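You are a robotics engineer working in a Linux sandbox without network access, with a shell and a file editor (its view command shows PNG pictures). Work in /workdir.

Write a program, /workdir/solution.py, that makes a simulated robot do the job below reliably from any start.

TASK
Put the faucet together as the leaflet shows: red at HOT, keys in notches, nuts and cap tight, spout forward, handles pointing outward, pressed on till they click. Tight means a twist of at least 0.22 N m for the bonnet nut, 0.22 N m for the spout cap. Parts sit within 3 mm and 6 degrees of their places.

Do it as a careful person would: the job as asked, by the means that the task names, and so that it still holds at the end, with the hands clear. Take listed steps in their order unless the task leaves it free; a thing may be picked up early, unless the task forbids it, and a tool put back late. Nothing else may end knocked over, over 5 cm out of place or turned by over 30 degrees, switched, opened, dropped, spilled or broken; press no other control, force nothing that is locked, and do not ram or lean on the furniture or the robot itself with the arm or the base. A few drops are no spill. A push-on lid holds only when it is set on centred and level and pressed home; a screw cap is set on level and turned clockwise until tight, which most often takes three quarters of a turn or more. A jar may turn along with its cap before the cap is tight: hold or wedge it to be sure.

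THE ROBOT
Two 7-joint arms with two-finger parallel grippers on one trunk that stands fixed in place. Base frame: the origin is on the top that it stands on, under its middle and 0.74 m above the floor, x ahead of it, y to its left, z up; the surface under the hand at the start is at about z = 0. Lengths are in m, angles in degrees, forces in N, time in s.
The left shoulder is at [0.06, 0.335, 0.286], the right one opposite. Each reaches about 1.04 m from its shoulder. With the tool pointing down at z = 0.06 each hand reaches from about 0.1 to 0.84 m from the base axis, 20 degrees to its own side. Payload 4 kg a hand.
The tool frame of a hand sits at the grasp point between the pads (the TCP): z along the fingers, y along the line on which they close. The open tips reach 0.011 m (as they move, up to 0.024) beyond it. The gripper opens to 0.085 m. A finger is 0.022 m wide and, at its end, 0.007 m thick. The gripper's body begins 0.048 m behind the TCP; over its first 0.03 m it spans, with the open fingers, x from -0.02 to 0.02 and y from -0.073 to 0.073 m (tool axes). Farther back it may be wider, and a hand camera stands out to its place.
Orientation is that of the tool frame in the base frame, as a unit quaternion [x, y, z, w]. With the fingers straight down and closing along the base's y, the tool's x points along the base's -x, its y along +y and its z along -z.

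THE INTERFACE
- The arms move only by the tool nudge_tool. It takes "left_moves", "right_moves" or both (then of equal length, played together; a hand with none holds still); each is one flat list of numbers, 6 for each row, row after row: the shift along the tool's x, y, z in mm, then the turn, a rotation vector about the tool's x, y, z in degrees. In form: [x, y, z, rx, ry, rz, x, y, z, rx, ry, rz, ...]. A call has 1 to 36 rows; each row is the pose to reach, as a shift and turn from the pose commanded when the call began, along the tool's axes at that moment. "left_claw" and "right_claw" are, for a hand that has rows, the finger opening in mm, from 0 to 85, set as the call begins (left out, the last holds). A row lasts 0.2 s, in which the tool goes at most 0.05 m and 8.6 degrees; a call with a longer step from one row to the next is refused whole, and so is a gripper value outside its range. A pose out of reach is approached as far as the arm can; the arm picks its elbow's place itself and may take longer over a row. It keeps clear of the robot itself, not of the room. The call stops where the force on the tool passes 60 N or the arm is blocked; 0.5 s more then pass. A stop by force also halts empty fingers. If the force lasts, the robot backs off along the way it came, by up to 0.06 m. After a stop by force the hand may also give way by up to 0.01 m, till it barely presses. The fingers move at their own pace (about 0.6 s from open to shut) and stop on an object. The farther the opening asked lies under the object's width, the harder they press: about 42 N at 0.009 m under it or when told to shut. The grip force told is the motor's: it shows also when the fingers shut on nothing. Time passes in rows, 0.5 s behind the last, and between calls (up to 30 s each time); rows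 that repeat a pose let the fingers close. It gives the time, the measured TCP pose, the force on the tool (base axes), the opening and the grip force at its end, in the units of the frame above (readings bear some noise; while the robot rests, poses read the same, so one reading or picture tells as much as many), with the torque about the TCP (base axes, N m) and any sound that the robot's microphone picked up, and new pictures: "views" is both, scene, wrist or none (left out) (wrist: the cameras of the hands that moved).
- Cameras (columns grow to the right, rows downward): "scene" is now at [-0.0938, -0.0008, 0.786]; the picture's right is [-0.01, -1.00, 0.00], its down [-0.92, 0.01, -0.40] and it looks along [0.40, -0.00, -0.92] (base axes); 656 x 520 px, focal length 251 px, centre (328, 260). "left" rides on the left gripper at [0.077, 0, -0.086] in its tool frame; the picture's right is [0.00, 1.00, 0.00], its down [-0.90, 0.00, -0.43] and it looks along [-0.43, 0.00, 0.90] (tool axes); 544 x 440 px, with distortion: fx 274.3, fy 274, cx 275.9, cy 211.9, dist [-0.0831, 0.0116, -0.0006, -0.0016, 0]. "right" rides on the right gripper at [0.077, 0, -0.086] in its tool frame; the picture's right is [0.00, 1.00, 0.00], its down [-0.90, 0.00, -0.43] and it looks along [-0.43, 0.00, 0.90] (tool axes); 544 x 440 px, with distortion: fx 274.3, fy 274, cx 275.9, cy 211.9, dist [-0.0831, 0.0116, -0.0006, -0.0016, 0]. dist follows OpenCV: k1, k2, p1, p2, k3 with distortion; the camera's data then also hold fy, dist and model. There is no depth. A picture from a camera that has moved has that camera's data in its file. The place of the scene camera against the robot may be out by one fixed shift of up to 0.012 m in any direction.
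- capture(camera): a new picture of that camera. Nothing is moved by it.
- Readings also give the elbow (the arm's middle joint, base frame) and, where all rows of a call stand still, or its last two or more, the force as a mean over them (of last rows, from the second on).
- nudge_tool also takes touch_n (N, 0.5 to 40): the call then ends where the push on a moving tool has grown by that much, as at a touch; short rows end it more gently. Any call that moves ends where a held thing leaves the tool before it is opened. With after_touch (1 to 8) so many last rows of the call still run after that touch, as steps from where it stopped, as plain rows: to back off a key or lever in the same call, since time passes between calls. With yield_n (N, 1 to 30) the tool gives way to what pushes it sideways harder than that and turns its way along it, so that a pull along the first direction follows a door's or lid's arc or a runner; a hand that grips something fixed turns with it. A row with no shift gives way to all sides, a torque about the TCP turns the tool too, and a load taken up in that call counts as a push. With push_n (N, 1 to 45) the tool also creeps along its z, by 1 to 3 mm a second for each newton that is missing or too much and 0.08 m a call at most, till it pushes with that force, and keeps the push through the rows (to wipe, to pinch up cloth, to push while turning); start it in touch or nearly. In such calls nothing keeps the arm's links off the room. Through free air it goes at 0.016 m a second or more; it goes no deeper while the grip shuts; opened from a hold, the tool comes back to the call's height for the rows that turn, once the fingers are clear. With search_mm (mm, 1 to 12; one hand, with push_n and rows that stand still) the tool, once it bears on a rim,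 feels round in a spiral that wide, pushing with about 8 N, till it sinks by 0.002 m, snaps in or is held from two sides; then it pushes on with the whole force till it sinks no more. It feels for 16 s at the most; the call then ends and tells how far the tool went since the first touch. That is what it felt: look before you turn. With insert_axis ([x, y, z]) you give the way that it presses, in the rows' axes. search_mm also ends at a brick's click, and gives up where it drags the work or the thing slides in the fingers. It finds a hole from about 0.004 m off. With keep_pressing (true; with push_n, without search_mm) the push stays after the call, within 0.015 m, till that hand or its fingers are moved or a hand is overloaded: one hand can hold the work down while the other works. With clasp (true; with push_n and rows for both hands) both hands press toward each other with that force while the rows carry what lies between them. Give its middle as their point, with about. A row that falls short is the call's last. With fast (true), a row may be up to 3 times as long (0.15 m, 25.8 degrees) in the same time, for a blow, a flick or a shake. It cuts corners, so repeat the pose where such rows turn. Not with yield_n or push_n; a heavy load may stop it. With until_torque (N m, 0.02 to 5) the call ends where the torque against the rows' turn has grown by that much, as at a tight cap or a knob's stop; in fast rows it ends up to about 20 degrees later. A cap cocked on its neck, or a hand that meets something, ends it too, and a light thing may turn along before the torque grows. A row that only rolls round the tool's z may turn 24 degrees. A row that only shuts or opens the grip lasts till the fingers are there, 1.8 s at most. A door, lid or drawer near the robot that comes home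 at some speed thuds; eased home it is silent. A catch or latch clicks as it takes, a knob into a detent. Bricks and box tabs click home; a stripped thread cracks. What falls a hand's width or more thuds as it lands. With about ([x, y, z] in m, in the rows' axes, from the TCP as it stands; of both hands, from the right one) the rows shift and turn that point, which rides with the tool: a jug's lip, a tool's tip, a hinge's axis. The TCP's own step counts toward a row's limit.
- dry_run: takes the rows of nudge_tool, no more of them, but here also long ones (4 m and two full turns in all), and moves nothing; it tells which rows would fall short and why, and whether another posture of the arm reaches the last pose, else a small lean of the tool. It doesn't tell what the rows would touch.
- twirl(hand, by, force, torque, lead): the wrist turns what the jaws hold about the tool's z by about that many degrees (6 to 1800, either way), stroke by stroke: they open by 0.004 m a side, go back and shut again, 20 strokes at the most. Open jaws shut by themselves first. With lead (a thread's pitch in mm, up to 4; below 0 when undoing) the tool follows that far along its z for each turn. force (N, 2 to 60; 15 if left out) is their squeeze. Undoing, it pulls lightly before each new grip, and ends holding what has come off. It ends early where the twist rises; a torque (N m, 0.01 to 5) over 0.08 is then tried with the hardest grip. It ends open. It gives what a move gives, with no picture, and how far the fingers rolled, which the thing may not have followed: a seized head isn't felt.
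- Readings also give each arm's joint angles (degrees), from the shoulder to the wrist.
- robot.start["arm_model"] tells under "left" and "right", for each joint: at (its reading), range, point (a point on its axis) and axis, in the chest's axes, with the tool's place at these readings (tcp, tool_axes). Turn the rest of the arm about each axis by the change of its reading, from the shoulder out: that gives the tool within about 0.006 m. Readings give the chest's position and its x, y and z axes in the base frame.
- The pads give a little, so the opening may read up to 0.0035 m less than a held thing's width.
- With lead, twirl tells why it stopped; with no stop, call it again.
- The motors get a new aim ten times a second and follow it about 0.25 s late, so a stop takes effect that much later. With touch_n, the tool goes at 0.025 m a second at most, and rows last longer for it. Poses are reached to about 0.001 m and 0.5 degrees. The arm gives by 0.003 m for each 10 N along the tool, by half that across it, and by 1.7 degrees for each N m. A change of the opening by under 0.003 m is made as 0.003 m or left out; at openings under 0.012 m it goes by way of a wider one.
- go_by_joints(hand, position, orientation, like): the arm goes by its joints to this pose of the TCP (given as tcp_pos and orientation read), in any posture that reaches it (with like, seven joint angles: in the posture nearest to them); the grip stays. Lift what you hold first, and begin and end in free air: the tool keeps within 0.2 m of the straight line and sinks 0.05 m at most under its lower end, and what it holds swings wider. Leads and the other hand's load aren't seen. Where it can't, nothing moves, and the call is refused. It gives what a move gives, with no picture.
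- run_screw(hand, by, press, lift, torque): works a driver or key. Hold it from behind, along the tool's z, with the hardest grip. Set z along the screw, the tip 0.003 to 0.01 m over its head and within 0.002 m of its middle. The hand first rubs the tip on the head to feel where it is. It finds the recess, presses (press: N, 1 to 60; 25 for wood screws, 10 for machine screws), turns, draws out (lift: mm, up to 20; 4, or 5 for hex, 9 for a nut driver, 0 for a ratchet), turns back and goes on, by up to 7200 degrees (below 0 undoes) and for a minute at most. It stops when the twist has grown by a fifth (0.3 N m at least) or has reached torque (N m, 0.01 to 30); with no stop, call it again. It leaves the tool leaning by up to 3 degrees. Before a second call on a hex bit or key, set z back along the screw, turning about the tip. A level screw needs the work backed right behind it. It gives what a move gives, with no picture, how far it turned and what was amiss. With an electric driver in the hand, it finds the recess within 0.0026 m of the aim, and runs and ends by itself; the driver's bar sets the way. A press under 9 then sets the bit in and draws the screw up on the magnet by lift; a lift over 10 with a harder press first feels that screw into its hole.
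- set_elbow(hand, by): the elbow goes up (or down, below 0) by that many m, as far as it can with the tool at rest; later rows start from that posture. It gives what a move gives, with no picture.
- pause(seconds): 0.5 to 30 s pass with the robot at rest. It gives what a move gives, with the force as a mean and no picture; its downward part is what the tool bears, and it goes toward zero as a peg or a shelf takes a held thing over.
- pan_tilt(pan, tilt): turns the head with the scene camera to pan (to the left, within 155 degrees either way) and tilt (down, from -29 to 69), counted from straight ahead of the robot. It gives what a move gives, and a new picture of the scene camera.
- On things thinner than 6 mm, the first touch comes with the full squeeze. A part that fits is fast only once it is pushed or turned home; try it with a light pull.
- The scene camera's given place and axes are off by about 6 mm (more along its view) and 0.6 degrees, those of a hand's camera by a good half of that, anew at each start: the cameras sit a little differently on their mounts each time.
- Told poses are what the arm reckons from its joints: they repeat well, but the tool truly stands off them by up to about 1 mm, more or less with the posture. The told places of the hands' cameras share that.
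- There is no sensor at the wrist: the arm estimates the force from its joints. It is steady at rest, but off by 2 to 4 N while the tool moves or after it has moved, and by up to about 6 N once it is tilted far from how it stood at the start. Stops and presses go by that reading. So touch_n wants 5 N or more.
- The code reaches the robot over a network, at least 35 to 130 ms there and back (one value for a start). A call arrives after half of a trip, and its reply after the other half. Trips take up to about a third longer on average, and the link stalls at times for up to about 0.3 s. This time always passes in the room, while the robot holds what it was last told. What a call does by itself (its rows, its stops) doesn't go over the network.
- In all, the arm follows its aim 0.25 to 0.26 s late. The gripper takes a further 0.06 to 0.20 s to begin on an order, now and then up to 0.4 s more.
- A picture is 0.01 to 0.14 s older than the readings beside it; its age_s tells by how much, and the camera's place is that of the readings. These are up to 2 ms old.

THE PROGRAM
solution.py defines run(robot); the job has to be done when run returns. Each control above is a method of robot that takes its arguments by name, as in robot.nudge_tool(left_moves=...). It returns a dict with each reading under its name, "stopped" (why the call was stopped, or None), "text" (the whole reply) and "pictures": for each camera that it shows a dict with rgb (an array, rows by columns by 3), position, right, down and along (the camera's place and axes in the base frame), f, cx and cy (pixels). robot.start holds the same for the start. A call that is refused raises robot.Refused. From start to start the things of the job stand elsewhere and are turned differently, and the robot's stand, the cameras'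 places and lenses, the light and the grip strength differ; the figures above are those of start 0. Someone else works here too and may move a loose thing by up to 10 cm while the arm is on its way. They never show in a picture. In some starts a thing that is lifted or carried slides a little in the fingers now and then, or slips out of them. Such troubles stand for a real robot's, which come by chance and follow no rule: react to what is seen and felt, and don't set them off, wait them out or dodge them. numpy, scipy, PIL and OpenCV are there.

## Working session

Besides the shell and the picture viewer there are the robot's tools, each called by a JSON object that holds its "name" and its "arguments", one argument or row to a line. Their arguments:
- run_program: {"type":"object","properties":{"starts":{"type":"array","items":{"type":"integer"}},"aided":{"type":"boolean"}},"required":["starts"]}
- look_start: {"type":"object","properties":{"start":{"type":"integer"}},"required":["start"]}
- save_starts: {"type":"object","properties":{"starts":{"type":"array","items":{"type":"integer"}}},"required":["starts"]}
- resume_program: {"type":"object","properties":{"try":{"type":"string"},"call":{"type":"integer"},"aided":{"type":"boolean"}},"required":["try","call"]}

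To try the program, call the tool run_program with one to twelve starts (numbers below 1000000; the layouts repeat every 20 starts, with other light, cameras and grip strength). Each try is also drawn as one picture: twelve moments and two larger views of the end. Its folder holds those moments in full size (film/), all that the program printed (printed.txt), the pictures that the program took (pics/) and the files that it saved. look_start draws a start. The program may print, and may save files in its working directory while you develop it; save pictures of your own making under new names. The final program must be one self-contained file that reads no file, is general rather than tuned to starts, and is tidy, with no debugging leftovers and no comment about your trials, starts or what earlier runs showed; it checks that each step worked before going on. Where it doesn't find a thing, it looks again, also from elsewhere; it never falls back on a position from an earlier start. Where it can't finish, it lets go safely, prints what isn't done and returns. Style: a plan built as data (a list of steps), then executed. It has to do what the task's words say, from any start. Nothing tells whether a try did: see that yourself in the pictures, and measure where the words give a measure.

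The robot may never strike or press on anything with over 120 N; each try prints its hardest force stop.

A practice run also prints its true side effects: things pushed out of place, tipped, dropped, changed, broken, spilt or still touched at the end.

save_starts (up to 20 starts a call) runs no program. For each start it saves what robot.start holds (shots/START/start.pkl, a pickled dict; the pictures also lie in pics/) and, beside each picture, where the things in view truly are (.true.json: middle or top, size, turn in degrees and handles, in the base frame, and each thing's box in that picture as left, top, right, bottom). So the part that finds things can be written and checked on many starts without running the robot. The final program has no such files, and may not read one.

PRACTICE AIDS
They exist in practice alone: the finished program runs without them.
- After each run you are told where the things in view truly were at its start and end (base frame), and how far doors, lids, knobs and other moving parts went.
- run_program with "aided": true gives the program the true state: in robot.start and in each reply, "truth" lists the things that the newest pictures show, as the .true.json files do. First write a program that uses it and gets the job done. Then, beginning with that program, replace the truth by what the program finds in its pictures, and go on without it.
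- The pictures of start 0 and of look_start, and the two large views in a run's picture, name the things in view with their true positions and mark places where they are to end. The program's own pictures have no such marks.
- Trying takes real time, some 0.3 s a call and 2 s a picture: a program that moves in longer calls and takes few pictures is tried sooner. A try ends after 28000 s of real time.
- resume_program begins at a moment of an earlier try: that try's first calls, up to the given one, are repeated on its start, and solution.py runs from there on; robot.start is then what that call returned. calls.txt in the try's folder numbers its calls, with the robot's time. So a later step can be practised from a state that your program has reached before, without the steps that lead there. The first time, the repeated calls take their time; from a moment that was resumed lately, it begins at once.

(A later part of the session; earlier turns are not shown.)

```bash
cd /workdir && cat src/d_view.py src/e_match.py
```

```text
# ---------------------------------------------------------------- pictures

CAMERA_MOUNT = shift(0.077, 0, -0.086) @ turn(Y, -25.48) @ turn(Z, 90)
TONE_MIX = np.float32([[0.3, 0.5, 0.2], [1, 0, -1], [-0.5, 1, -0.5]])
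POWER = 1.6
COLOURS = {  # middle and spread of brightness, warmth and greenness, counted from the table's
    'table': ((-0.1, 0, 0), (0.5, 0.04, 0.016)),
    'wood': ((0.05, 0.58, -0.02), (0.45, 0.12, 0.028)),
    'brown': ((-0.35, 0.62, -0.06), (0.3, 0.14, 0.04)),
    'brass': ((-0.3, 1.15, 0.21), (0.7, 0.35, 0.09)),
    'red': ((-0.6, 1.0, -0.42), (0.6, 0.32, 0.12)),
    'blue': ((-0.6, -0.62, -0.15), (0.6, 0.26, 0.07)),
    'white': ((0.4, 0.14, -0.07), (0.45, 0.1, 0.026)),
    'pale': ((0.15, 0.14, -0.06), (0.55, 0.09, 0.024)),
    'chrome': ((0.35, 0.16, -0.06), (0.5, 0.09, 0.025)),
    'dark': ((-0.75, 0.03, -0.075), (0.3, 0.08, 0.028)),
}


class Camera:
    """What is known about one camera: how it truly sits against its told place, and how it renders the table."""

    def __init__(self):
        self.error = np.eye(4)
        self.table_tone = np.float32([4.7, 0.03, 0.09])


def sample(image, pixels, interpolation=cv2.INTER_LINEAR):
    """The image's values at a table of pixel positions."""
    return cv2.remap(image, pixels.astype(np.float32, copy=False), None, interpolation)


class View:
    """A picture, with the pose of its camera and the parts of the robot that are in it."""

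    def __init__(self, picture, camera, robot_balls=np.empty((0, 4))):
        self.rgb, self.camera = np.ascontiguousarray(picture['rgb'], np.uint8), camera
        axes = Rotation.from_matrix(np.array([picture['right'], picture['down'], picture['along']]).T)
        self.told = frame(picture['position'], axes.as_matrix())
        self.focal = np.array([picture['f'], picture.get('fy', picture['f'])])
        self.middle = np.array([picture['cx'], picture['cy']])
        self.lens = picture.get('dist', np.zeros(5))
        self.colour_weight = 0.4
        self.size = np.array(self.rgb.shape[1::-1])
        self.robot_depth = np.full(self.rgb.shape[:2], 9.0, np.float32)
        depths = carry_back(self.pose, robot_balls[:, :3])[:, 2]
        for i in np.argsort(-depths):
            if depths[i] > robot_balls[i, 3]:
                centre = np.round(self.project(robot_balls[i, :3])).astype(int).tolist()
                cv2.circle(self.robot_depth, centre, int(self.focal[0] * robot_balls[i, 3] / depths[i]), depths[i], -1)

    @property
    def pose(self):
        return self.told @ self.camera.error

    @property
    def eye(self):
        return self.pose[:3, 3]

    def project(self, points):
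        local = carry_back(self.pose, points)
        depth = np.maximum(local[..., 2], MM)
        x, y = local[..., 0] / depth, local[..., 1] / depth
        k1, k2, p1, p2, k3 = self.lens
        rr = np.minimum(x * x + y * y, 2.5)
        swell = 1 + rr * (k1 + rr * (k2 + rr * k3))
        bent = [x * swell + 2 * p1 * x * y + p2 * (rr + 2 * x * x), y * swell + 2 * p2 * x * y + p1 * (rr + 2 * y * y)]
        return np.stack(bent, -1) * self.focal + self.middle

    def shows(self, points):
        """Which points are in the picture and not behind the robot."""
        pixels, depths = self.project(points), carry_back(self.pose, points)[..., 2]
        column, row = np.moveaxis(np.clip(pixels + 0.5, 0, self.size - 1).astype(int), -1, 0)
        within = np.all((pixels > 3) & (pixels < self.size - 4), -1)
        return within & (depths > 0.03) & (depths < self.robot_depth[row, column])

    def beside(self, things):
        """Per pixel: 1 where none of the things is."""
        free = np.ones(self.rgb.shape[:2], np.uint8)
        for thing, shape in ((thing, shape) for thing in things for shape in thing.shapes):
            points = carry(thing.pose, np.vstack([shape.edges, thinned(shape.skin, 300)])[:, :3])
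            local = carry_back(self.pose, points)
            ahead = local[:, 2] > 0.65 * length(local[:, :2])
            if ahead.any() and shape.distance(carry_back(thing.pose, self.eye[None])) > 0:
                cv2.fillConvexPoly(free, cv2.convexHull(np.round(self.project(points[ahead])).astype(np.int32)), 0)
        return cv2.erode(free, np.ones((5, 5)))

    def pixel_size(self, points):
        return length(points - self.eye) / self.focal[0]

    def tones(self):
        """Per pixel: log brightness, warmth (red against blue) and greenness, counted from the table's."""
        tones = np.log(cv2.GaussianBlur(self.rgb.astype(np.float32), (0, 0), 0.8) + 12) @ TONE_MIX.T
        bright, warm, green = tones[::3, ::3].reshape(-1, 3).T
        table = (bright > 4.1) & (np.abs(warm) < 0.2) & (green > 0.05)
        if table.mean() > 0.02:
            self.camera.table_tone = np.median([bright[table], warm[table], green[table]], 1)
        return tones - self.camera.table_tone

    @cached_property
    def colour_maps(self):
        """For each of COLOURS, per pixel, from 0 to 255: how well it matches. Chrome may mirror almost any."""
        tones, maps = self.tones(), {}
        for colour, (middle, spread) in COLOURS.items():
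            near = 1 / (1 + (length((tones - np.float32(middle)) / np.float32(spread)) / 2) ** 4)
            if colour == 'chrome':
                near = (0.65 + 0.35 * near) * (1 - maps['wood'])
            maps[colour] = near * (1 - maps.get('table', 0))
        return {colour: (255 * near).astype(np.uint8) for colour, near in maps.items()}

    def likeness(self, colour, pixels):
        """How well the picture matches a colour at a table of pixel positions, from 0 to 1."""
        return sample(self.colour_maps[colour], pixels) / np.float32(255)

    @lru_cache(maxsize=5)
    def lines(self):
        """Per pixel: the direction of an edge there, as a vector at twice its angle; sharp, blurred and more so."""
        dx, dy = self.slopes()
        xx, yy, xy = (cv2.GaussianBlur(np.einsum('ijk,ijk->ij', a, b), (0, 0), 0.6)
                      for a, b in ((dx, dx), (dy, dy), (dx, dy)))
        floor = 0.018 ** 2 + 2 * np.median((xx + yy)[::3, ::3])
        field = np.stack([xx - yy, 2 * xy], -1) / (xx + yy + floor)[..., None]
        return [field] + [cv2.GaussianBlur(field, (0, 0), blur) for blur in (1.5, 3.5)]

    @lru_cache(maxsize=5)
    def slopes(self):
        """The picture's gradients to the right and downward, as shares of the brightness round about."""
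        light = cv2.GaussianBlur(cv2.LUT(self.rgb, np.arange(256, dtype=np.float32) ** POWER), (0, 0), 0.6)
        level = cv2.GaussianBlur(light @ np.float32([1, 1, 1]) / 3, (0, 0), 6)[..., None] + 15 ** POWER
        mixed = light @ (TONE_MIX.T * np.float32([1, 0.8, 1.5]))
        return [cv2.Scharr(mixed, -1, *way) / (32 * POWER * level) for way in ((1, 0), (0, 1))]

    def normals(self, edges):
        """The unit normals of model edges in the picture."""
        way = unit(self.project(edges[:, :3] + 0.1 * MM * edges[:, 3:]) - self.project(edges[:, :3]))
        return np.c_[way[:, 1], -way[:, 0]]

    def edge_offsets(self, points, normals, reach):
        """How many pixels along its normal each point is from the likeliest edge, and how clear that edge is."""
        steps = np.arange(-reach - 0.5, reach + 0.6, 0.5)
        pixels = self.project(points)[:, None] + normals[:, None] * steps[:, None]
        dx, dy = (sample(slope, pixels, cv2.INTER_CUBIC) for slope in self.slopes())
        nx, ny = normals.T[:, :, None, None]
        across, along = length(dx * nx + dy * ny), length(dx * ny - dy * nx)
        before, here, after = across[:, :-2], across[:, 1:-1], across[:, 2:]
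        clear = np.maximum(here - 1.5 * along[:, 1:-1], 0) * ((here >= before) & (here > after))
        best = np.argmax(np.sqrt(clear) * np.exp(-0.7 * (steps[1:-1] / reach) ** 2), 1)
        before, here, after, clear = (a[np.arange(len(points)), best] for a in (before, here, after, clear))
        offsets = steps[best + 1] + 0.25 * (before - after) / np.minimum(before - 2 * here + after, -1e-6)
        return np.clip(offsets, -reach - 1, reach + 1), clear ** 2 / (clear ** 2 + 0.03 ** 2)


# ---------------------------------------------------------------- matching models to pictures

def slack(shifts=(0, 0, 0), turns=(0, 0, 0), axes=np.eye(3)):
    """The ways in which a pose may be off, one in each column: by mm along and by degrees about the axes."""
    ways = block_diag(axes * np.multiply(shifts, MM), axes * np.radians(turns))
    return ways[:, ways.any(0)]


def showing(thing, pose, view, screens=(), count=200):
    """The edges, spots and spot colours of a thing that neither the robot nor one of the screens hides in a view."""
    edges, spots, colours = thing.seen_from(view.eye, pose, count)
    points = np.vstack([edges[:, :3], spots])
    shows = view.shows(points)
    for screen in screens:
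        shows[shows] = ~screen.hides(carry_back(screen.pose, points[shows]), carry_back(screen.pose, view.eye))
    on_edge, on_spot = shows[:len(edges)], shows[len(edges):]
    return edges[on_edge], spots[on_spot], colours[on_spot]


def edge_equations(edges, view, reach):
    """For each edge point: its distance to the picture's edge, how that changes as it moves, and its weight."""
    points, normals = edges[:, :3], view.normals(edges)
    offsets, clear = view.edge_offsets(points, normals, reach)
    moved = view.project(points[:, None] + 0.1 * MM * np.eye(3)) - view.project(points)[:, None]
    gradients = np.einsum('ijk,ik->ij', moved, normals) / (0.1 * MM)
    covered = len(np.unique(np.round(view.project(points) / 4), axis=0))
    return offsets, gradients, clear * covered / len(points)


def robust_solution(table, spread, pull, scale):
    """The change within spread of pull that best solves rows of (offset, weight, gradient), discounting outliers."""
    offsets, weights, rows = table[:, 0], table[:, 1], table[:, 2:] @ spread
    prior, amounts = np.linalg.lstsq(spread, pull, rcond=None)[0], np.zeros(spread.shape[1])
    for width in np.geomspace(3 * scale, scale, 5):
        trusted = rows.T * weights / (1 + ((offsets - rows @ amounts) / width) ** 2) ** 2
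        amounts = np.linalg.solve(trusted @ rows + np.eye(len(amounts)), trusted @ offsets + prior)
    return spread @ amounts


def fit(thing, pose, views, spread, screens=(), reaches=(4, 3, 2, 1.5), expected=None, pivot=None):
    """The pose near the given one at which the thing's edges lie on those in the views."""
    expected, pivot = pose if expected is None else expected, thing.middle if pivot is None else pivot
    for reach in reaches:
        equations = [np.empty((0, 8))]
        for view in views:
            edges = showing(thing, pose, view, screens, 300)[0]
            if len(edges):
                offsets, gradients, weights = edge_equations(edges, view, reach)
                levers = edges[:, :3] - carry(pose, pivot)
                equations.append(np.c_[offsets, weights, gradients, np.cross(levers, gradients)])
        change = robust_solution(np.vstack(equations), spread, difference(expected, pose, pivot), reach / 2)
        pose = displaced(pose, change, pivot)
    return pose


def sighting(thing, pose, view, reach):
    """Rows of (offset, weight, change with the thing's pose, change with the camera's) for the thing's edges."""
    edges = showing(thing, pose, view, count=600)[0]
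    if not len(edges):
        return np.empty((0, 14))
    offsets, gradients, weights = edge_equations(edges, view, reach)
    axes, points = view.pose[:3, :3], edges[:, :3]
    return np.c_[offsets, weights, gradients, np.cross(points - pose[:3, 3], gradients),
                 -gradients @ axes, -np.cross(points - view.eye, gradients) @ axes]


def aim_by_fingers(fingers, views):
    """Shifts a hand's camera to where its open fingers show that it is."""
    found = []
    for view, spread in itertools.product(views, (3, 5)):
        tool = view.told @ invert(CAMERA_MOUNT)
        pose = polish(fingers, tool, [view], slack((spread,) * 3), blurs=(2, 2, 1, 1, 0))
        found.append((agreement(fingers, pose, [view])[0][0], (tool - pose)[:3, 3] @ view.pose[:3, :3]))
    views[0].camera.error = views[0].camera.error @ frame(max(found, key=lambda each: each[0])[1])


def calibrate(thing, views, spread, fingers=None):
    """Finds the pose of a fixed thing together with the mounting error of the camera that took the views.
    The told place of each view, and that of the fingers in it, may be a little off on its own."""
    camera, expected = views[0].camera, thing.pose
    own = [slack((0.4, 0.4, 0.4), (0.1, 0.1, 0.1))] * len(views) + [slack((0.2, 0.2, 0.2), (0.3, 0.3, 0.1))] * bool(fingers)
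    spread = block_diag(spread, slack((3, 3, 5), (0.45, 0.45, 0.45)), *own)
    for reach in (8, 6, 4, 3, 2, 1.5, 1.5):
        tables = [sighting(thing, thing.pose, view, reach) for view in views]
        singly = [table[:, 2:8] for table in tables]
        if fingers:
            table = np.vstack([sighting(fingers, view.told @ invert(CAMERA_MOUNT), view, reach) for view in views])
            table[:, 2:8] = 0
            about_tool = np.cross(table[:, 8:11], invert(CAMERA_MOUNT)[:3, 3])
            tables, singly = tables + [table], singly + [np.c_[table[:, 8:11], table[:, 11:] + about_tool]]
        pull = np.r_[difference(expected, thing.pose), difference(np.eye(4), camera.error), np.zeros(6 * len(own))]
        change = robust_solution(np.c_[np.vstack(tables), block_diag(*singly)], spread, pull, reach / 2)
        thing.pose = displaced(thing.pose, change[:6])
        camera.error = camera.error @ displaced(np.eye(4), change[6:12])


def agreement(thing, pose, views, screens=(), changes=np.zeros((1, 6)), blur=0):
    """How well the views agree with the thing at each change of a pose (0 to 1), and how many pixels say so.
    In blurred views, edges or colours may each give a lead; in sharp ones, both have to agree."""
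    centre, turns = carry(pose, thing.middle), Rotation.from_rotvec(changes[:, 3:]).as_matrix()
    total, amount = np.zeros(len(changes)), 0
    for view in views:
        edges, spots, colours = showing(thing, pose, view, screens, 110)
        if len(edges) < 6:
            continue
        points = np.vstack([edges[:, :3], spots])
        pixels = view.project((points - centre) @ turns.transpose(0, 2, 1) + centre + changes[:, None, :3])
        nx, ny = view.normals(edges).T
        along = sample(view.lines()[blur], pixels[:, :len(edges)]) * np.c_[nx * nx - ny * ny, 2 * nx * ny]
        score = along.sum(2).mean(1)
        if len(spots):
            weight, hues = view.colour_weight, np.mean([
                view.likeness(colour, pixels[:, len(edges):][:, colours == colour]).mean(1)
                for colour in set(colours)], 0)
            either, both = (1 - weight) * score + weight * hues, np.maximum(score, 0) ** (1 - weight) * hues ** weight
            score = either if blur else both
        covered = len(np.unique(np.round(view.project(edges[:, :3]) / 2), axis=0))
        total, amount = total + covered * score, amount + covered
    return total / max(amount, 1), amount


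def polish(thing, pose, views, spread, screens=(), blurs=(2, 1, 1, 0), pivot=None):
    """Climbs from a rough pose to a nearby one that agrees better with the views."""
    random = np.random.default_rng(0)
    for blur in blurs:
        changes = random.normal(size=(300, spread.shape[1])) @ spread.T
        changes[0] = 0
        if pivot is not None:
            changes[:, :3] += np.cross(changes[:, 3:], pose[:3, :3] @ (thing.middle - pivot))
        scores = agreement(thing, pose, views, screens, changes, blur)[0]
        pose, spread = displaced(pose, changes[np.argmax(scores)], thing.middle), 0.5 * spread
    return pose


def confidence(thing, pose, views, screens=()):
    """The agreement, discounted where little of the thing shows."""
    score, amount = agreement(thing, pose, views, screens)
    return score[0] * amount / (amount + 0.5 * thing.reach / MM)


def find_key(thing, pose, views):
    """The pose, turned about the thing's axis so that its white key is where the views show it, or None."""
    spins, top = np.arange(0, 360, 3), thing.key.middle + (0.7 * MM, 0, thing.key.shapes[0].half[2])
    local, evidence = np.array([carry(turn(Z, spin), top) for spin in spins]), 0
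    for view in views:
        points = carry(pose, np.array([local, local * (1.4, 1.4, 1)]))
        pale, beyond = np.log(sample(view.rgb.min(2) + np.float32(12), view.project(points)))
        contrast = np.clip(pale - np.max([np.roll(pale, 7), np.roll(pale, -7), beyond], 0), -0.1, 0.5)
        evidence = evidence + contrast * view.shows(points[0]) * ~thing.hides(local, carry_back(pose, view.eye))
    evidence = evidence + np.roll(evidence, 1) + np.roll(evidence, -1)
    if evidence.max() < 0.4:
        return None
    core = Thing('core', thing.shapes)
    core.pose, about_axis = pose, slack(turns=(0, 0, 4), axes=pose[:3, :3])
    return fit(thing.key, pose @ turn(Z, spins[np.argmax(evidence)]), views, about_axis, [core], (2, 1.5), pivot=0 * Z)


def best_views(point, views, count=3):
    return sorted((view for view in views if view.shows(point)), key=lambda view: view.pixel_size(point))[:count]


class Map:
    """Views merged into maps, seen from above, of how well each colour shows at each height over the ground."""

    def __init__(self, things, views, masks, area, pitch, ground):
        axes = [np.arange(low, high, pitch) for low, high in zip(*area)]
        self.views, self.masks, self.pitch, self.shape = views, masks, pitch, (len(axes[0]), len(axes[1]))
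        self.cells = grid(*axes, [0])
        self.cells[:, 2] = ground(self.cells)
        self.colours, self.layers = {'chrome'} | {shape.colour for thing in things for shape in thing.shapes}, {}

    def layer(self, level):
        """The map of each colour at one height."""
        if level not in self.layers:
            points, totals, trusts = self.cells + level * 2 * self.pitch * Z, dict.fromkeys(self.colours, 0), 0.1
            for view, mask in zip(self.views, self.masks):
                pixels = view.project(points).reshape(*self.shape, 2).astype(np.float32)
                sharpness = (view.shows(points) * (4 * MM / view.pixel_size(points)) ** 2).reshape(self.shape)
                trust = sample(mask, pixels) * sharpness.astype(np.float32)
                trusts += trust
                for colour in totals:
                    totals[colour] += trust * view.likeness(colour, pixels)
            self.layers[level] = {colour: np.pad(total / trusts, 60) for colour, total in totals.items()}
        return self.layers[level]

    def mean_over(self, points, colour):
        """For each cell: the colour's mean likeness at the points, counted from that cell."""
        places = np.round(points / self.pitch * (1, 1, 0.5) + (60, 60, 0)).astype(int)
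        rows, columns = self.shape
        return sum(self.layer(k)[colour][i:i + rows, j:j + columns] for i, j, k in places) / len(places)

    def blobs(self):
        """The spots at which something shows that is neither table nor wood, and how clearly."""
        shares = np.max([cv2.GaussianBlur(self.layer(level)['chrome'], (0, 0), 2) for level in (1, 2, 3)], 0)
        shares = shares[60:-60, 60:-60].copy()
        peaks = np.flatnonzero((shares == cv2.dilate(shares, np.ones((15, 15)))) & (shares > 0.25))
        return self.cells[peaks] + 0.015 * Z, shares.flat[peaks]

    def likely_poses(self, thing, rest, yaws=(0, 360)):
        """Yields poses at which the maps show the colours of the thing in one of its rests, the best first."""
        rest, found, given = frame(-carry(rest, thing.middle) * (1, 1, 0)) @ rest, [], []
        points, normals = carry(rest, thing.skin[:, :3]), thing.skin[:, 3:] @ rest[:3, :3].T
        telling = normals[:, 2] > np.where(thing.colours == 'chrome', 0.85, -0.3)
        groups = {colour: thinned((points - MM * normals)[telling & (thing.colours == colour)], 23)
                  for colour in set(thing.colours[telling])}
        main = max(groups, key=lambda colour: np.sum(thing.colours == colour))
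        around = points + normals * (1, 1, 0) * (self.pitch + 6 * MM)
        apart_enough = thing.distance(carry_back(rest, around)) > self.pitch + 4 * MM
        halo = thinned(around[(thing.colours == main) & apart_enough], 32)
        symmetric = thing.round and abs(rest[2, 2]) > 0.99
        for yaw in [0] if symmetric else np.arange(*yaws, np.degrees(2.5 * self.pitch / thing.reach)):
            spin = turn(Z, yaw)
            shares = {colour: self.mean_over(carry(spin, spots), colour) for colour, spots in groups.items()}
            shares[main] -= 0.7 * self.mean_over(carry(spin, halo), main)
            scores = np.prod([np.maximum(share, 0) + 0.04 for share in shares.values()], 0) ** (1 / len(shares))
            peaks = np.flatnonzero((scores == cv2.dilate(scores, np.ones((9, 9)))) & (scores > 0.1))
            found += [(scores.flat[peak], frame(self.cells[peak]) @ spin @ rest) for peak in peaks]
        for _, pose in sorted(found, key=lambda each: -each[0]):
            near = [other for other in given if length(carry(pose - other, thing.middle)) < 4 * self.pitch]
            if len(near) < 3 and all(apart(pose, other)[1] > 50 for other in near):
                given.append(pose)
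                yield pose
```

```bash
cd /workdir && cat src/f_arm.py src/g_rig.py
```

```text
# ---------------------------------------------------------------- arms and hands

UPPER_ARM, FOREARM, WRIST_TO_TCP = 0.4208, 0.3143, 0.3095
JOINT_RANGES = np.array([(-168, 168), (-120, 120), (-168, 168), (18, 143), (-110, 110), (12, 113), (-169, 169)])
WIDE_OPEN = 0.085


def hand_balls(opening):
    """The hand as rows of (x, y, z, radius) in the tool frame."""
    inner, tips, share = opening / 2 / MM, tip_reach(opening) / MM, opening / WIDE_OPEN
    finger = [(x, inner + 3.5, tips - back, 3.6) for x in (-7.5, -2.5, 2.5, 7.5) for back in (3.5, 9, 14)]
    finger += [(x, inner + 6, tips - back, 6.3) for x in (-7, 0, 7) for back in (20, 28, 36)]
    finger += [(x, inner + 8, tips - 47, 9) for x in (-10, 0, 10)] + [(x, inner + 22, tips - 51, 10) for x in (-5, 5)]
    knuckle = np.array([0, 55 + 7 * share, -64 - 24 * share, 13])
    finger += [knuckle, (knuckle + (0, inner + 22, tips - 51, 13)) / 2]
    middle = [(0, y, -68, 20) for y in (-30, -10, 10, 30)] + [(0, 0, z, 42) for z in (-105, -135)]
    return np.vstack([finger, np.array(finger) * (1, -1, 1, 1), middle]) * MM


WRIST_BALLS = np.array([(83, 0, -100, 30), (52, 0, -128, 26), (52, -20, -168, 32), (52, 20, -168, 32),
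                        (0, 0, -180, 50), (0, 0, -225, 52), (0, 0, -270, 56), (0, 0, -310, 60)]) * MM


class Arm:
    """One arm's kinematics and its last readings. Joint angles are mirrored so that both arms count alike."""

    def __init__(self, name, side):
        self.name, self.side, self.shoulder = name, side, np.array([0.06, side * 0.335, 0.286])
        self.signs = np.array([-side, 1, side, 1, side, 1, side])
        self.camera = Camera()
        self.tool = self.aim = self.joints = self.opening = self.force = None
        self.load = self.grip = self.first_grip = None
        self.trail = []

    def read(self, reply):
        rotation = Rotation.from_quat(reply[f'{self.name}_orientation']).as_matrix()
        self.tool = frame(reply[f'{self.name}_tcp_pos'], rotation)
        self.joints = np.array(reply[f'{self.name}_joint angles']) * self.signs
        self.opening = reply[f'{self.name}_width']
        self.force = np.array(reply[f'{self.name}_force'])

    def posture(self, tool, twist=0.0, checked=True):
        """Joint angles that reach a tool pose with the given third joint, or None."""
        way = carry(tool, -WRIST_TO_TCP * Z) - self.shoulder
        cosine = (way @ way - UPPER_ARM ** 2 - FOREARM ** 2) / (2 * UPPER_ARM * FOREARM)
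        elbow, third = np.arccos(np.clip(cosine, -1, 1)), np.radians(twist)
        ahead, aside = FOREARM * np.sin(elbow) * np.array([np.cos(third), np.sin(third)])
        out = np.sqrt(max(way[:2] @ way[:2] - aside ** 2, 0))
        first = np.arctan2(way[1], way[0]) - np.arctan2(aside, out)
        second = np.arctan2(out, way[2]) - np.arctan2(ahead, UPPER_ARM + FOREARM * np.cos(elbow))
        upper = np.degrees([first, second, third, elbow])
        rest = (turn(Z, upper[0]) @ turn(Y, upper[1]) @ turn(Z, twist) @ turn(Y, upper[3])).T @ tool
        wrist = np.degrees([np.arctan2(rest[1, 2], rest[0, 2]), np.arccos(np.clip(rest[2, 2], -1, 1)),
                            np.arctan2(-rest[2, 1], rest[2, 0])])
        joints = np.r_[upper, wrist]
        reached = out > 0.1 and np.all((joints >= JOINT_RANGES[:, 0]) & (joints <= JOINT_RANGES[:, 1]))
        before_mast = -self.side * joints[0] < np.interp(joints[1], (35, 55), (100, 80))
        return joints if reached and before_mast or not checked else None

    def skeleton(self, joints):
        """Elbows, wrists and tool poses for rows of joint angles."""
        upper = Rotation.from_euler('ZYZ', joints[:, :3], degrees=True)
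        fore = upper * Rotation.from_euler('Y', joints[:, 3:4], degrees=True)
        hand = fore * Rotation.from_euler('ZYZ', joints[:, 4:] + (0, 0, 180), degrees=True)
        elbows = self.shoulder + upper.apply(UPPER_ARM * Z)
        wrists = elbows + fore.apply(FOREARM * Z)
        tools = np.tile(np.eye(4), (len(joints), 1, 1))
        tools[:, :3, :3], tools[:, :3, 3] = hand.as_matrix(), wrists + hand.apply(WRIST_TO_TCP * Z)
        return elbows, wrists, tools

    def link_balls(self, joints):
        """Upper arm and forearm as balls, for rows of joint angles."""
        elbows, wrists, _ = self.skeleton(joints)
        centres = [self.shoulder + share * (elbows - self.shoulder) for share in np.linspace(0.45, 1, 5)]
        centres += [elbows + share * (wrists - elbows) for share in (0.2, 0.4, 0.6, 0.8)]
        return np.concatenate([np.stack(centres, 1), np.full((len(joints), len(centres), 1), 0.062)], -1)

    def balls(self, wrist=True):
        """The arm as it stands now."""
        local = np.vstack([hand_balls(self.opening), WRIST_BALLS[0 if wrist else len(WRIST_BALLS):]])
        links = self.link_balls(self.joints[None])[0]
        root = np.linspace(np.r_[self.shoulder, 0.075], links[0], 4)[:-1]
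        return np.vstack([placed(self.tool[None], local)[0], links, root])


def placed(poses, balls):
    """The balls at each of the poses."""
    centres = balls[:, :3] @ poses[:, :3, :3].transpose(0, 2, 1) + poses[:, None, :3, 3]
    return np.concatenate([centres, np.broadcast_to(balls[:, 3:], (*centres.shape[:2], 1))], -1)


def load_balls(thing, grip):
    """A thing that is held at the pose grip, as balls in the tool frame."""
    points = carry(grip, thinned(thing.skin[:, :3], 90))
    return np.c_[points, np.full(len(points), MM)]


class Room:
    """The table, the walls (rows of outward normal and distance) and the things, as obstacles."""

    def __init__(self, things):
        self.things, self.walls = things, []

    def gaps(self, balls, ignore=(), table=True):
        """The free space round each of the balls, up to 5 cm."""
        centres, radii = balls.reshape(-1, 4)[:, :3], balls.reshape(-1, 4)[:, 3]
        gaps = np.minimum(centres[:, 2] - radii if table else 1, np.full(len(radii), 0.05))
        for wall in self.walls:
            gaps = np.minimum(gaps, wall[3] - centres @ wall[:3] - radii)
        for thing in self.things:
            if thing.pose is not None and thing not in ignore:
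                near = np.flatnonzero(length(centres - thing.centre) - radii < thing.reach + 0.05)
                if len(near):
                    gap = thing.distance(carry_back(thing.pose, centres[near])) - radii[near] - thing.berth
                    gaps[near] = np.minimum(gaps[near], gap)
        return gaps.reshape(balls.shape[:-1])


# ---------------------------------------------------------------- moving and looking

TWISTS = (0, 25, -25, 50, -50)
TRAVEL_GAP = 0.018
PARKED = np.array([0, -12, 0, 45, 0, 110, 0])
TUCKED = np.array([0, -5, 0, 95, 0, 90, 0])


def effort(one, other):
    """Roughly the seconds that a move between two postures takes."""
    return np.abs((one - other) * (1, 1, 1, 1, 1, 1, 0.6)).max() / 40


def roundabout(start, goal, free):
    """A route by way of random postures, grown from both ends until they meet; or None."""
    random, trees = np.random.default_rng(0), ([[start]], [[goal]])
    for _ in range(200):
        via = start + (goal - start) * random.uniform(-0.3, 1.3, 7) + random.normal(0, 12, 7)
        via, links = np.clip(via, JOINT_RANGES[:, 0] + 3, JOINT_RANGES[:, 1] - 3), []
        for tree in trees:
            way = min(tree, key=lambda way: effort(way[-1], via) + 0.3 * len(way))
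            if free(way[-1], via):
                tree.append(way + [via])
                links.append(way)
        if len(links) == 2:
            return links[0] + [via] + links[1][::-1]
    return None


class Rig:
    """The robot in its room: moves the arms clear of obstacles and takes pictures."""

    def __init__(self, robot, room):
        self.robot, self.room = robot, room
        self.arms = [Arm('left', 1), Arm('right', -1)]
        self.head = Camera()
        self.parked, self.sounds = set(), ''
        self.note(robot.start)

    def note(self, reply):
        self.sounds += reply.get('heard') or ''
        for arm in self.arms:
            arm.read(reply)
            if arm.aim is None or reply['stopped'] or np.any(np.greater(apart(arm.aim, arm.tool), (2.5 * MM, 1.5))):
                arm.aim = arm.tool
        return reply

    def other(self, arm):
        return self.arms[arm is self.arms[0]]

    def view(self, picture, arm=None):
        balls = np.vstack([each.balls(wrist=each is not arm) for each in self.arms])
        return View(picture, arm.camera if arm else self.head, balls)

    def snap(self, arm=None):
        name = arm.name if arm else 'scene'
        return self.view(self.robot.capture(camera=name)['pictures'][name], arm)

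    def turn_head(self, pan):
        reply = self.note(self.robot.pan_tilt(pan=float(pan), tilt=62))
        return self.view(reply['pictures']['scene'])

    def clearance(self, arm, joints, opening=None, ignore=(), both=True, loaded=True, ground=True):
        """The least free space round the arm and its load, for each row of joint angles."""
        local = [hand_balls(arm.opening if opening is None else opening), WRIST_BALLS]
        if loaded and arm.load:
            local, ignore = local + [load_balls(arm.load, arm.grip)], (*ignore, arm.load)
        balls = np.concatenate([placed(arm.skeleton(joints)[2], np.vstack(local)), arm.link_balls(joints)], 1)
        gaps = self.room.gaps(balls, ignore)
        if not ground:
            gaps[balls[..., 2] - balls[..., 3] < gaps + 10 * MM] = 0.05
        if both:
            others = self.other(arm).balls()
            for other in others[others[:, 3] > 0.009]:
                gaps = np.minimum(gaps, length(balls[..., :3] - other[:3]) - balls[..., 3] - min(other[3], 0.058))
        return gaps.min(1)

    def route(self, arm, goal):
        """Postures that lead from the present one to the goal with room to spare, or None."""
        def detours(joints):
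            tool = arm.skeleton(joints[None])[2][0]
            raised = [arm.posture(shift(z=rise) @ tool, joints[2]) for rise in (0.06, 0.15)]
            heading = arm.side * max(arm.side * (joints[0] + joints[2]), -65)
            tucked = TUCKED + np.r_[heading, np.zeros(5), np.clip(joints[6], -165, 165)]
            return [[]] + [[via] for via in raised if via is not None] + [[tucked]]

        def free(one, other):
            key = (*one, *other)
            if key not in gaps:
                gaps[key] = self.clearance(arm, np.linspace(one, other, 3 + int(np.abs(other - one).max() / 2.5))).min()
            return gaps[key] >= needed

        start = arm.posture(arm.tool, arm.joints[2], checked=False)
        start += np.round((arm.joints - start) / 360) * 360
        ends, gaps = self.clearance(arm, np.array([start, goal])), {}
        ways_out = detours(start) + [arm.trail[:-1 - back:-1] for back in range(1, len(arm.trail) + 1)]
        routes = [[start, *first, *second, goal] for first in ways_out for second in detours(goal)]
        routes.sort(key=lambda route: sum(effort(a, b) + 0.5 for a, b in zip(route, route[1:])))
        for wanted in (TRAVEL_GAP, TRAVEL_GAP / 2):
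            needed = min(wanted, ends[0] - 2 * MM, max(ends[1] - 2 * MM, 3 * MM))
            route = next((route for route in routes if all(map(free, route, route[1:]))), None)
            if route or ends[1] > needed and (route := roundabout(start, goal, free)):
                return route
        return None

    def travel(self, arm, goal):
        """Takes the arm to a posture, after parking the other one."""
        self.park(self.other(arm))
        self.follow_route(arm, goal)

    def follow_route(self, arm, goal):
        route = self.route(arm, goal)
        if route is None:
            raise Setback(f'no free way for the {arm.name} arm')
        self.parked.discard(arm)
        arm.trail = (arm.trail + route[:-1])[-6:]
        for one, other in zip(route, route[1:]):
            self.swing(arm, one, other)

    def swing(self, arm, one, other):
        """Takes the arm from one posture to the other, in halves where the way is long or is refused."""
        span, tool = np.abs(other - one)[:6].max(), arm.skeleton(other[None])[2][0]
        if span < 65:
            try:
                reply = self.robot.go_by_joints(
                    hand=arm.name, position=tool[:3, 3].tolist(), like=(other * arm.signs).tolist(),
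                    orientation=Rotation.from_matrix(tool[:3, :3]).as_quat().tolist())
            except self.robot.Refused as refusal:
                if span < 10:
                    raise Setback(f'the {arm.name} arm cannot go there: {refusal}') from None
            else:
                arm.aim = tool
                if self.note(reply)['stopped']:
                    raise Setback(f'the {arm.name} arm was stopped: {reply["stopped"]}')
                return
        self.swing(arm, one, (one + other) / 2)
        self.swing(arm, (one + other) / 2, other)

    def park(self, arm):
        """Raises the arm out of the other's way and out of the head camera's view."""
        if arm in self.parked:
            return
        goals = np.array([PARKED + (heading, 0, 0, 0, 0, 0, roll) for heading in (0, 20, -20, 40, -40, 60, -60)
                          for roll in (np.clip(arm.joints[6], -165, 165), 0)])
        gaps = np.minimum(self.clearance(arm, goals), TRAVEL_GAP)
        for index in np.argsort(-gaps, kind='stable'):
            if gaps[index] > 0 and self.route(arm, goals[index]):
                self.follow_route(arm, goals[index])
                self.parked.add(arm)
                return
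        raise Setback(f'no place to park the {arm.name} arm')

    def nudge(self, arm, poses, opening=None, **options):
        """Takes the tool through the poses, one row each."""
        changes = invert(arm.aim) @ np.array(poses)
        rows = np.c_[changes[:, :3, 3] / MM, Rotation.from_matrix(changes[:, :3, :3]).as_rotvec(degrees=True)]
        options[f'{arm.name}_moves'] = rows.ravel().tolist()
        if opening is not None:
            options[f'{arm.name}_claw'] = float(opening / MM)
        reply = self.robot.nudge_tool(**options)
        arm.aim = poses[-1]
        return self.note(reply)

    def slide(self, arm, goal, stride=0.03, **options):
        """Takes the tool straight to a pose."""
        distance, angle = apart(goal, arm.aim)
        rows, change = min(36, 1 + int(max(distance / stride, angle / 7))), difference(goal, arm.aim)
        return self.nudge(arm, [displaced(arm.aim, change * (k + 1) / rows) for k in range(rows)], **options)

    def set_fingers(self, arm, opening):
        self.nudge(arm, [arm.aim], opening)

    def viewpoints(self, arm, target, distance):
        """Postures with free space round them in which the hand's camera sees the target, and their sight lines."""
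        found = []
        for yaw, pitch in itertools.product(range(0, 360, 20), (0, 20, -15)):
            tool = turn(Z, yaw) @ DOWN @ turn(Y, pitch)
            sight = (tool @ CAMERA_MOUNT)[:3, :3] @ unit(np.array([0, -0.15, 1]))
            tool[:3, 3] = target - distance * sight - (tool @ CAMERA_MOUNT)[:3, 3]
            joints = arm.posture(tool)
            if joints is not None:
                found.append((joints, sight))
        if not found:
            return []
        gaps = self.clearance(arm, np.array([joints for joints, _ in found]), WIDE_OPEN, both=False)
        lines = np.array([target - np.linspace(0.4, 0.7, 8)[:, None] * distance * sight for _, sight in found])
        in_sight = self.room.gaps(np.concatenate([lines, np.zeros((len(found), 8, 1))], -1)).min(1) > 0.005
        return [each for each, free in zip(found, (gaps > TRAVEL_GAP) & in_sight) if free]

    def look_round(self, arm, target, distances, variety=35, facing=Z):
        """Views of the target, one from each distance, the first against facing, all about variety degrees apart."""
        def merit(option):
            if not views:
                return np.degrees(np.arccos(np.clip(option[1] @ facing, -1, 1))) / 6 - effort(arm.joints, option[0])
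            angles = [np.degrees(np.arccos(np.clip(option[1] @ unit(target - view.eye), -1, 1))) for view in views]
            return min(angles + [variety]) / 6 - effort(arm.joints, option[0])

        views = []
        self.park(self.other(arm))
        for distance in distances:
            options = self.viewpoints(arm, target, distance) or self.viewpoints(arm, target, distance + 0.06)
            for joints, _ in sorted(options, key=merit, reverse=True)[:4]:
                try:
                    self.travel(arm, joints)
                except Setback:
                    continue
                if arm.opening < WIDE_OPEN - 5 * MM:
                    self.set_fingers(arm, WIDE_OPEN)
                views.append(self.snap(arm))
                break
        return views
```

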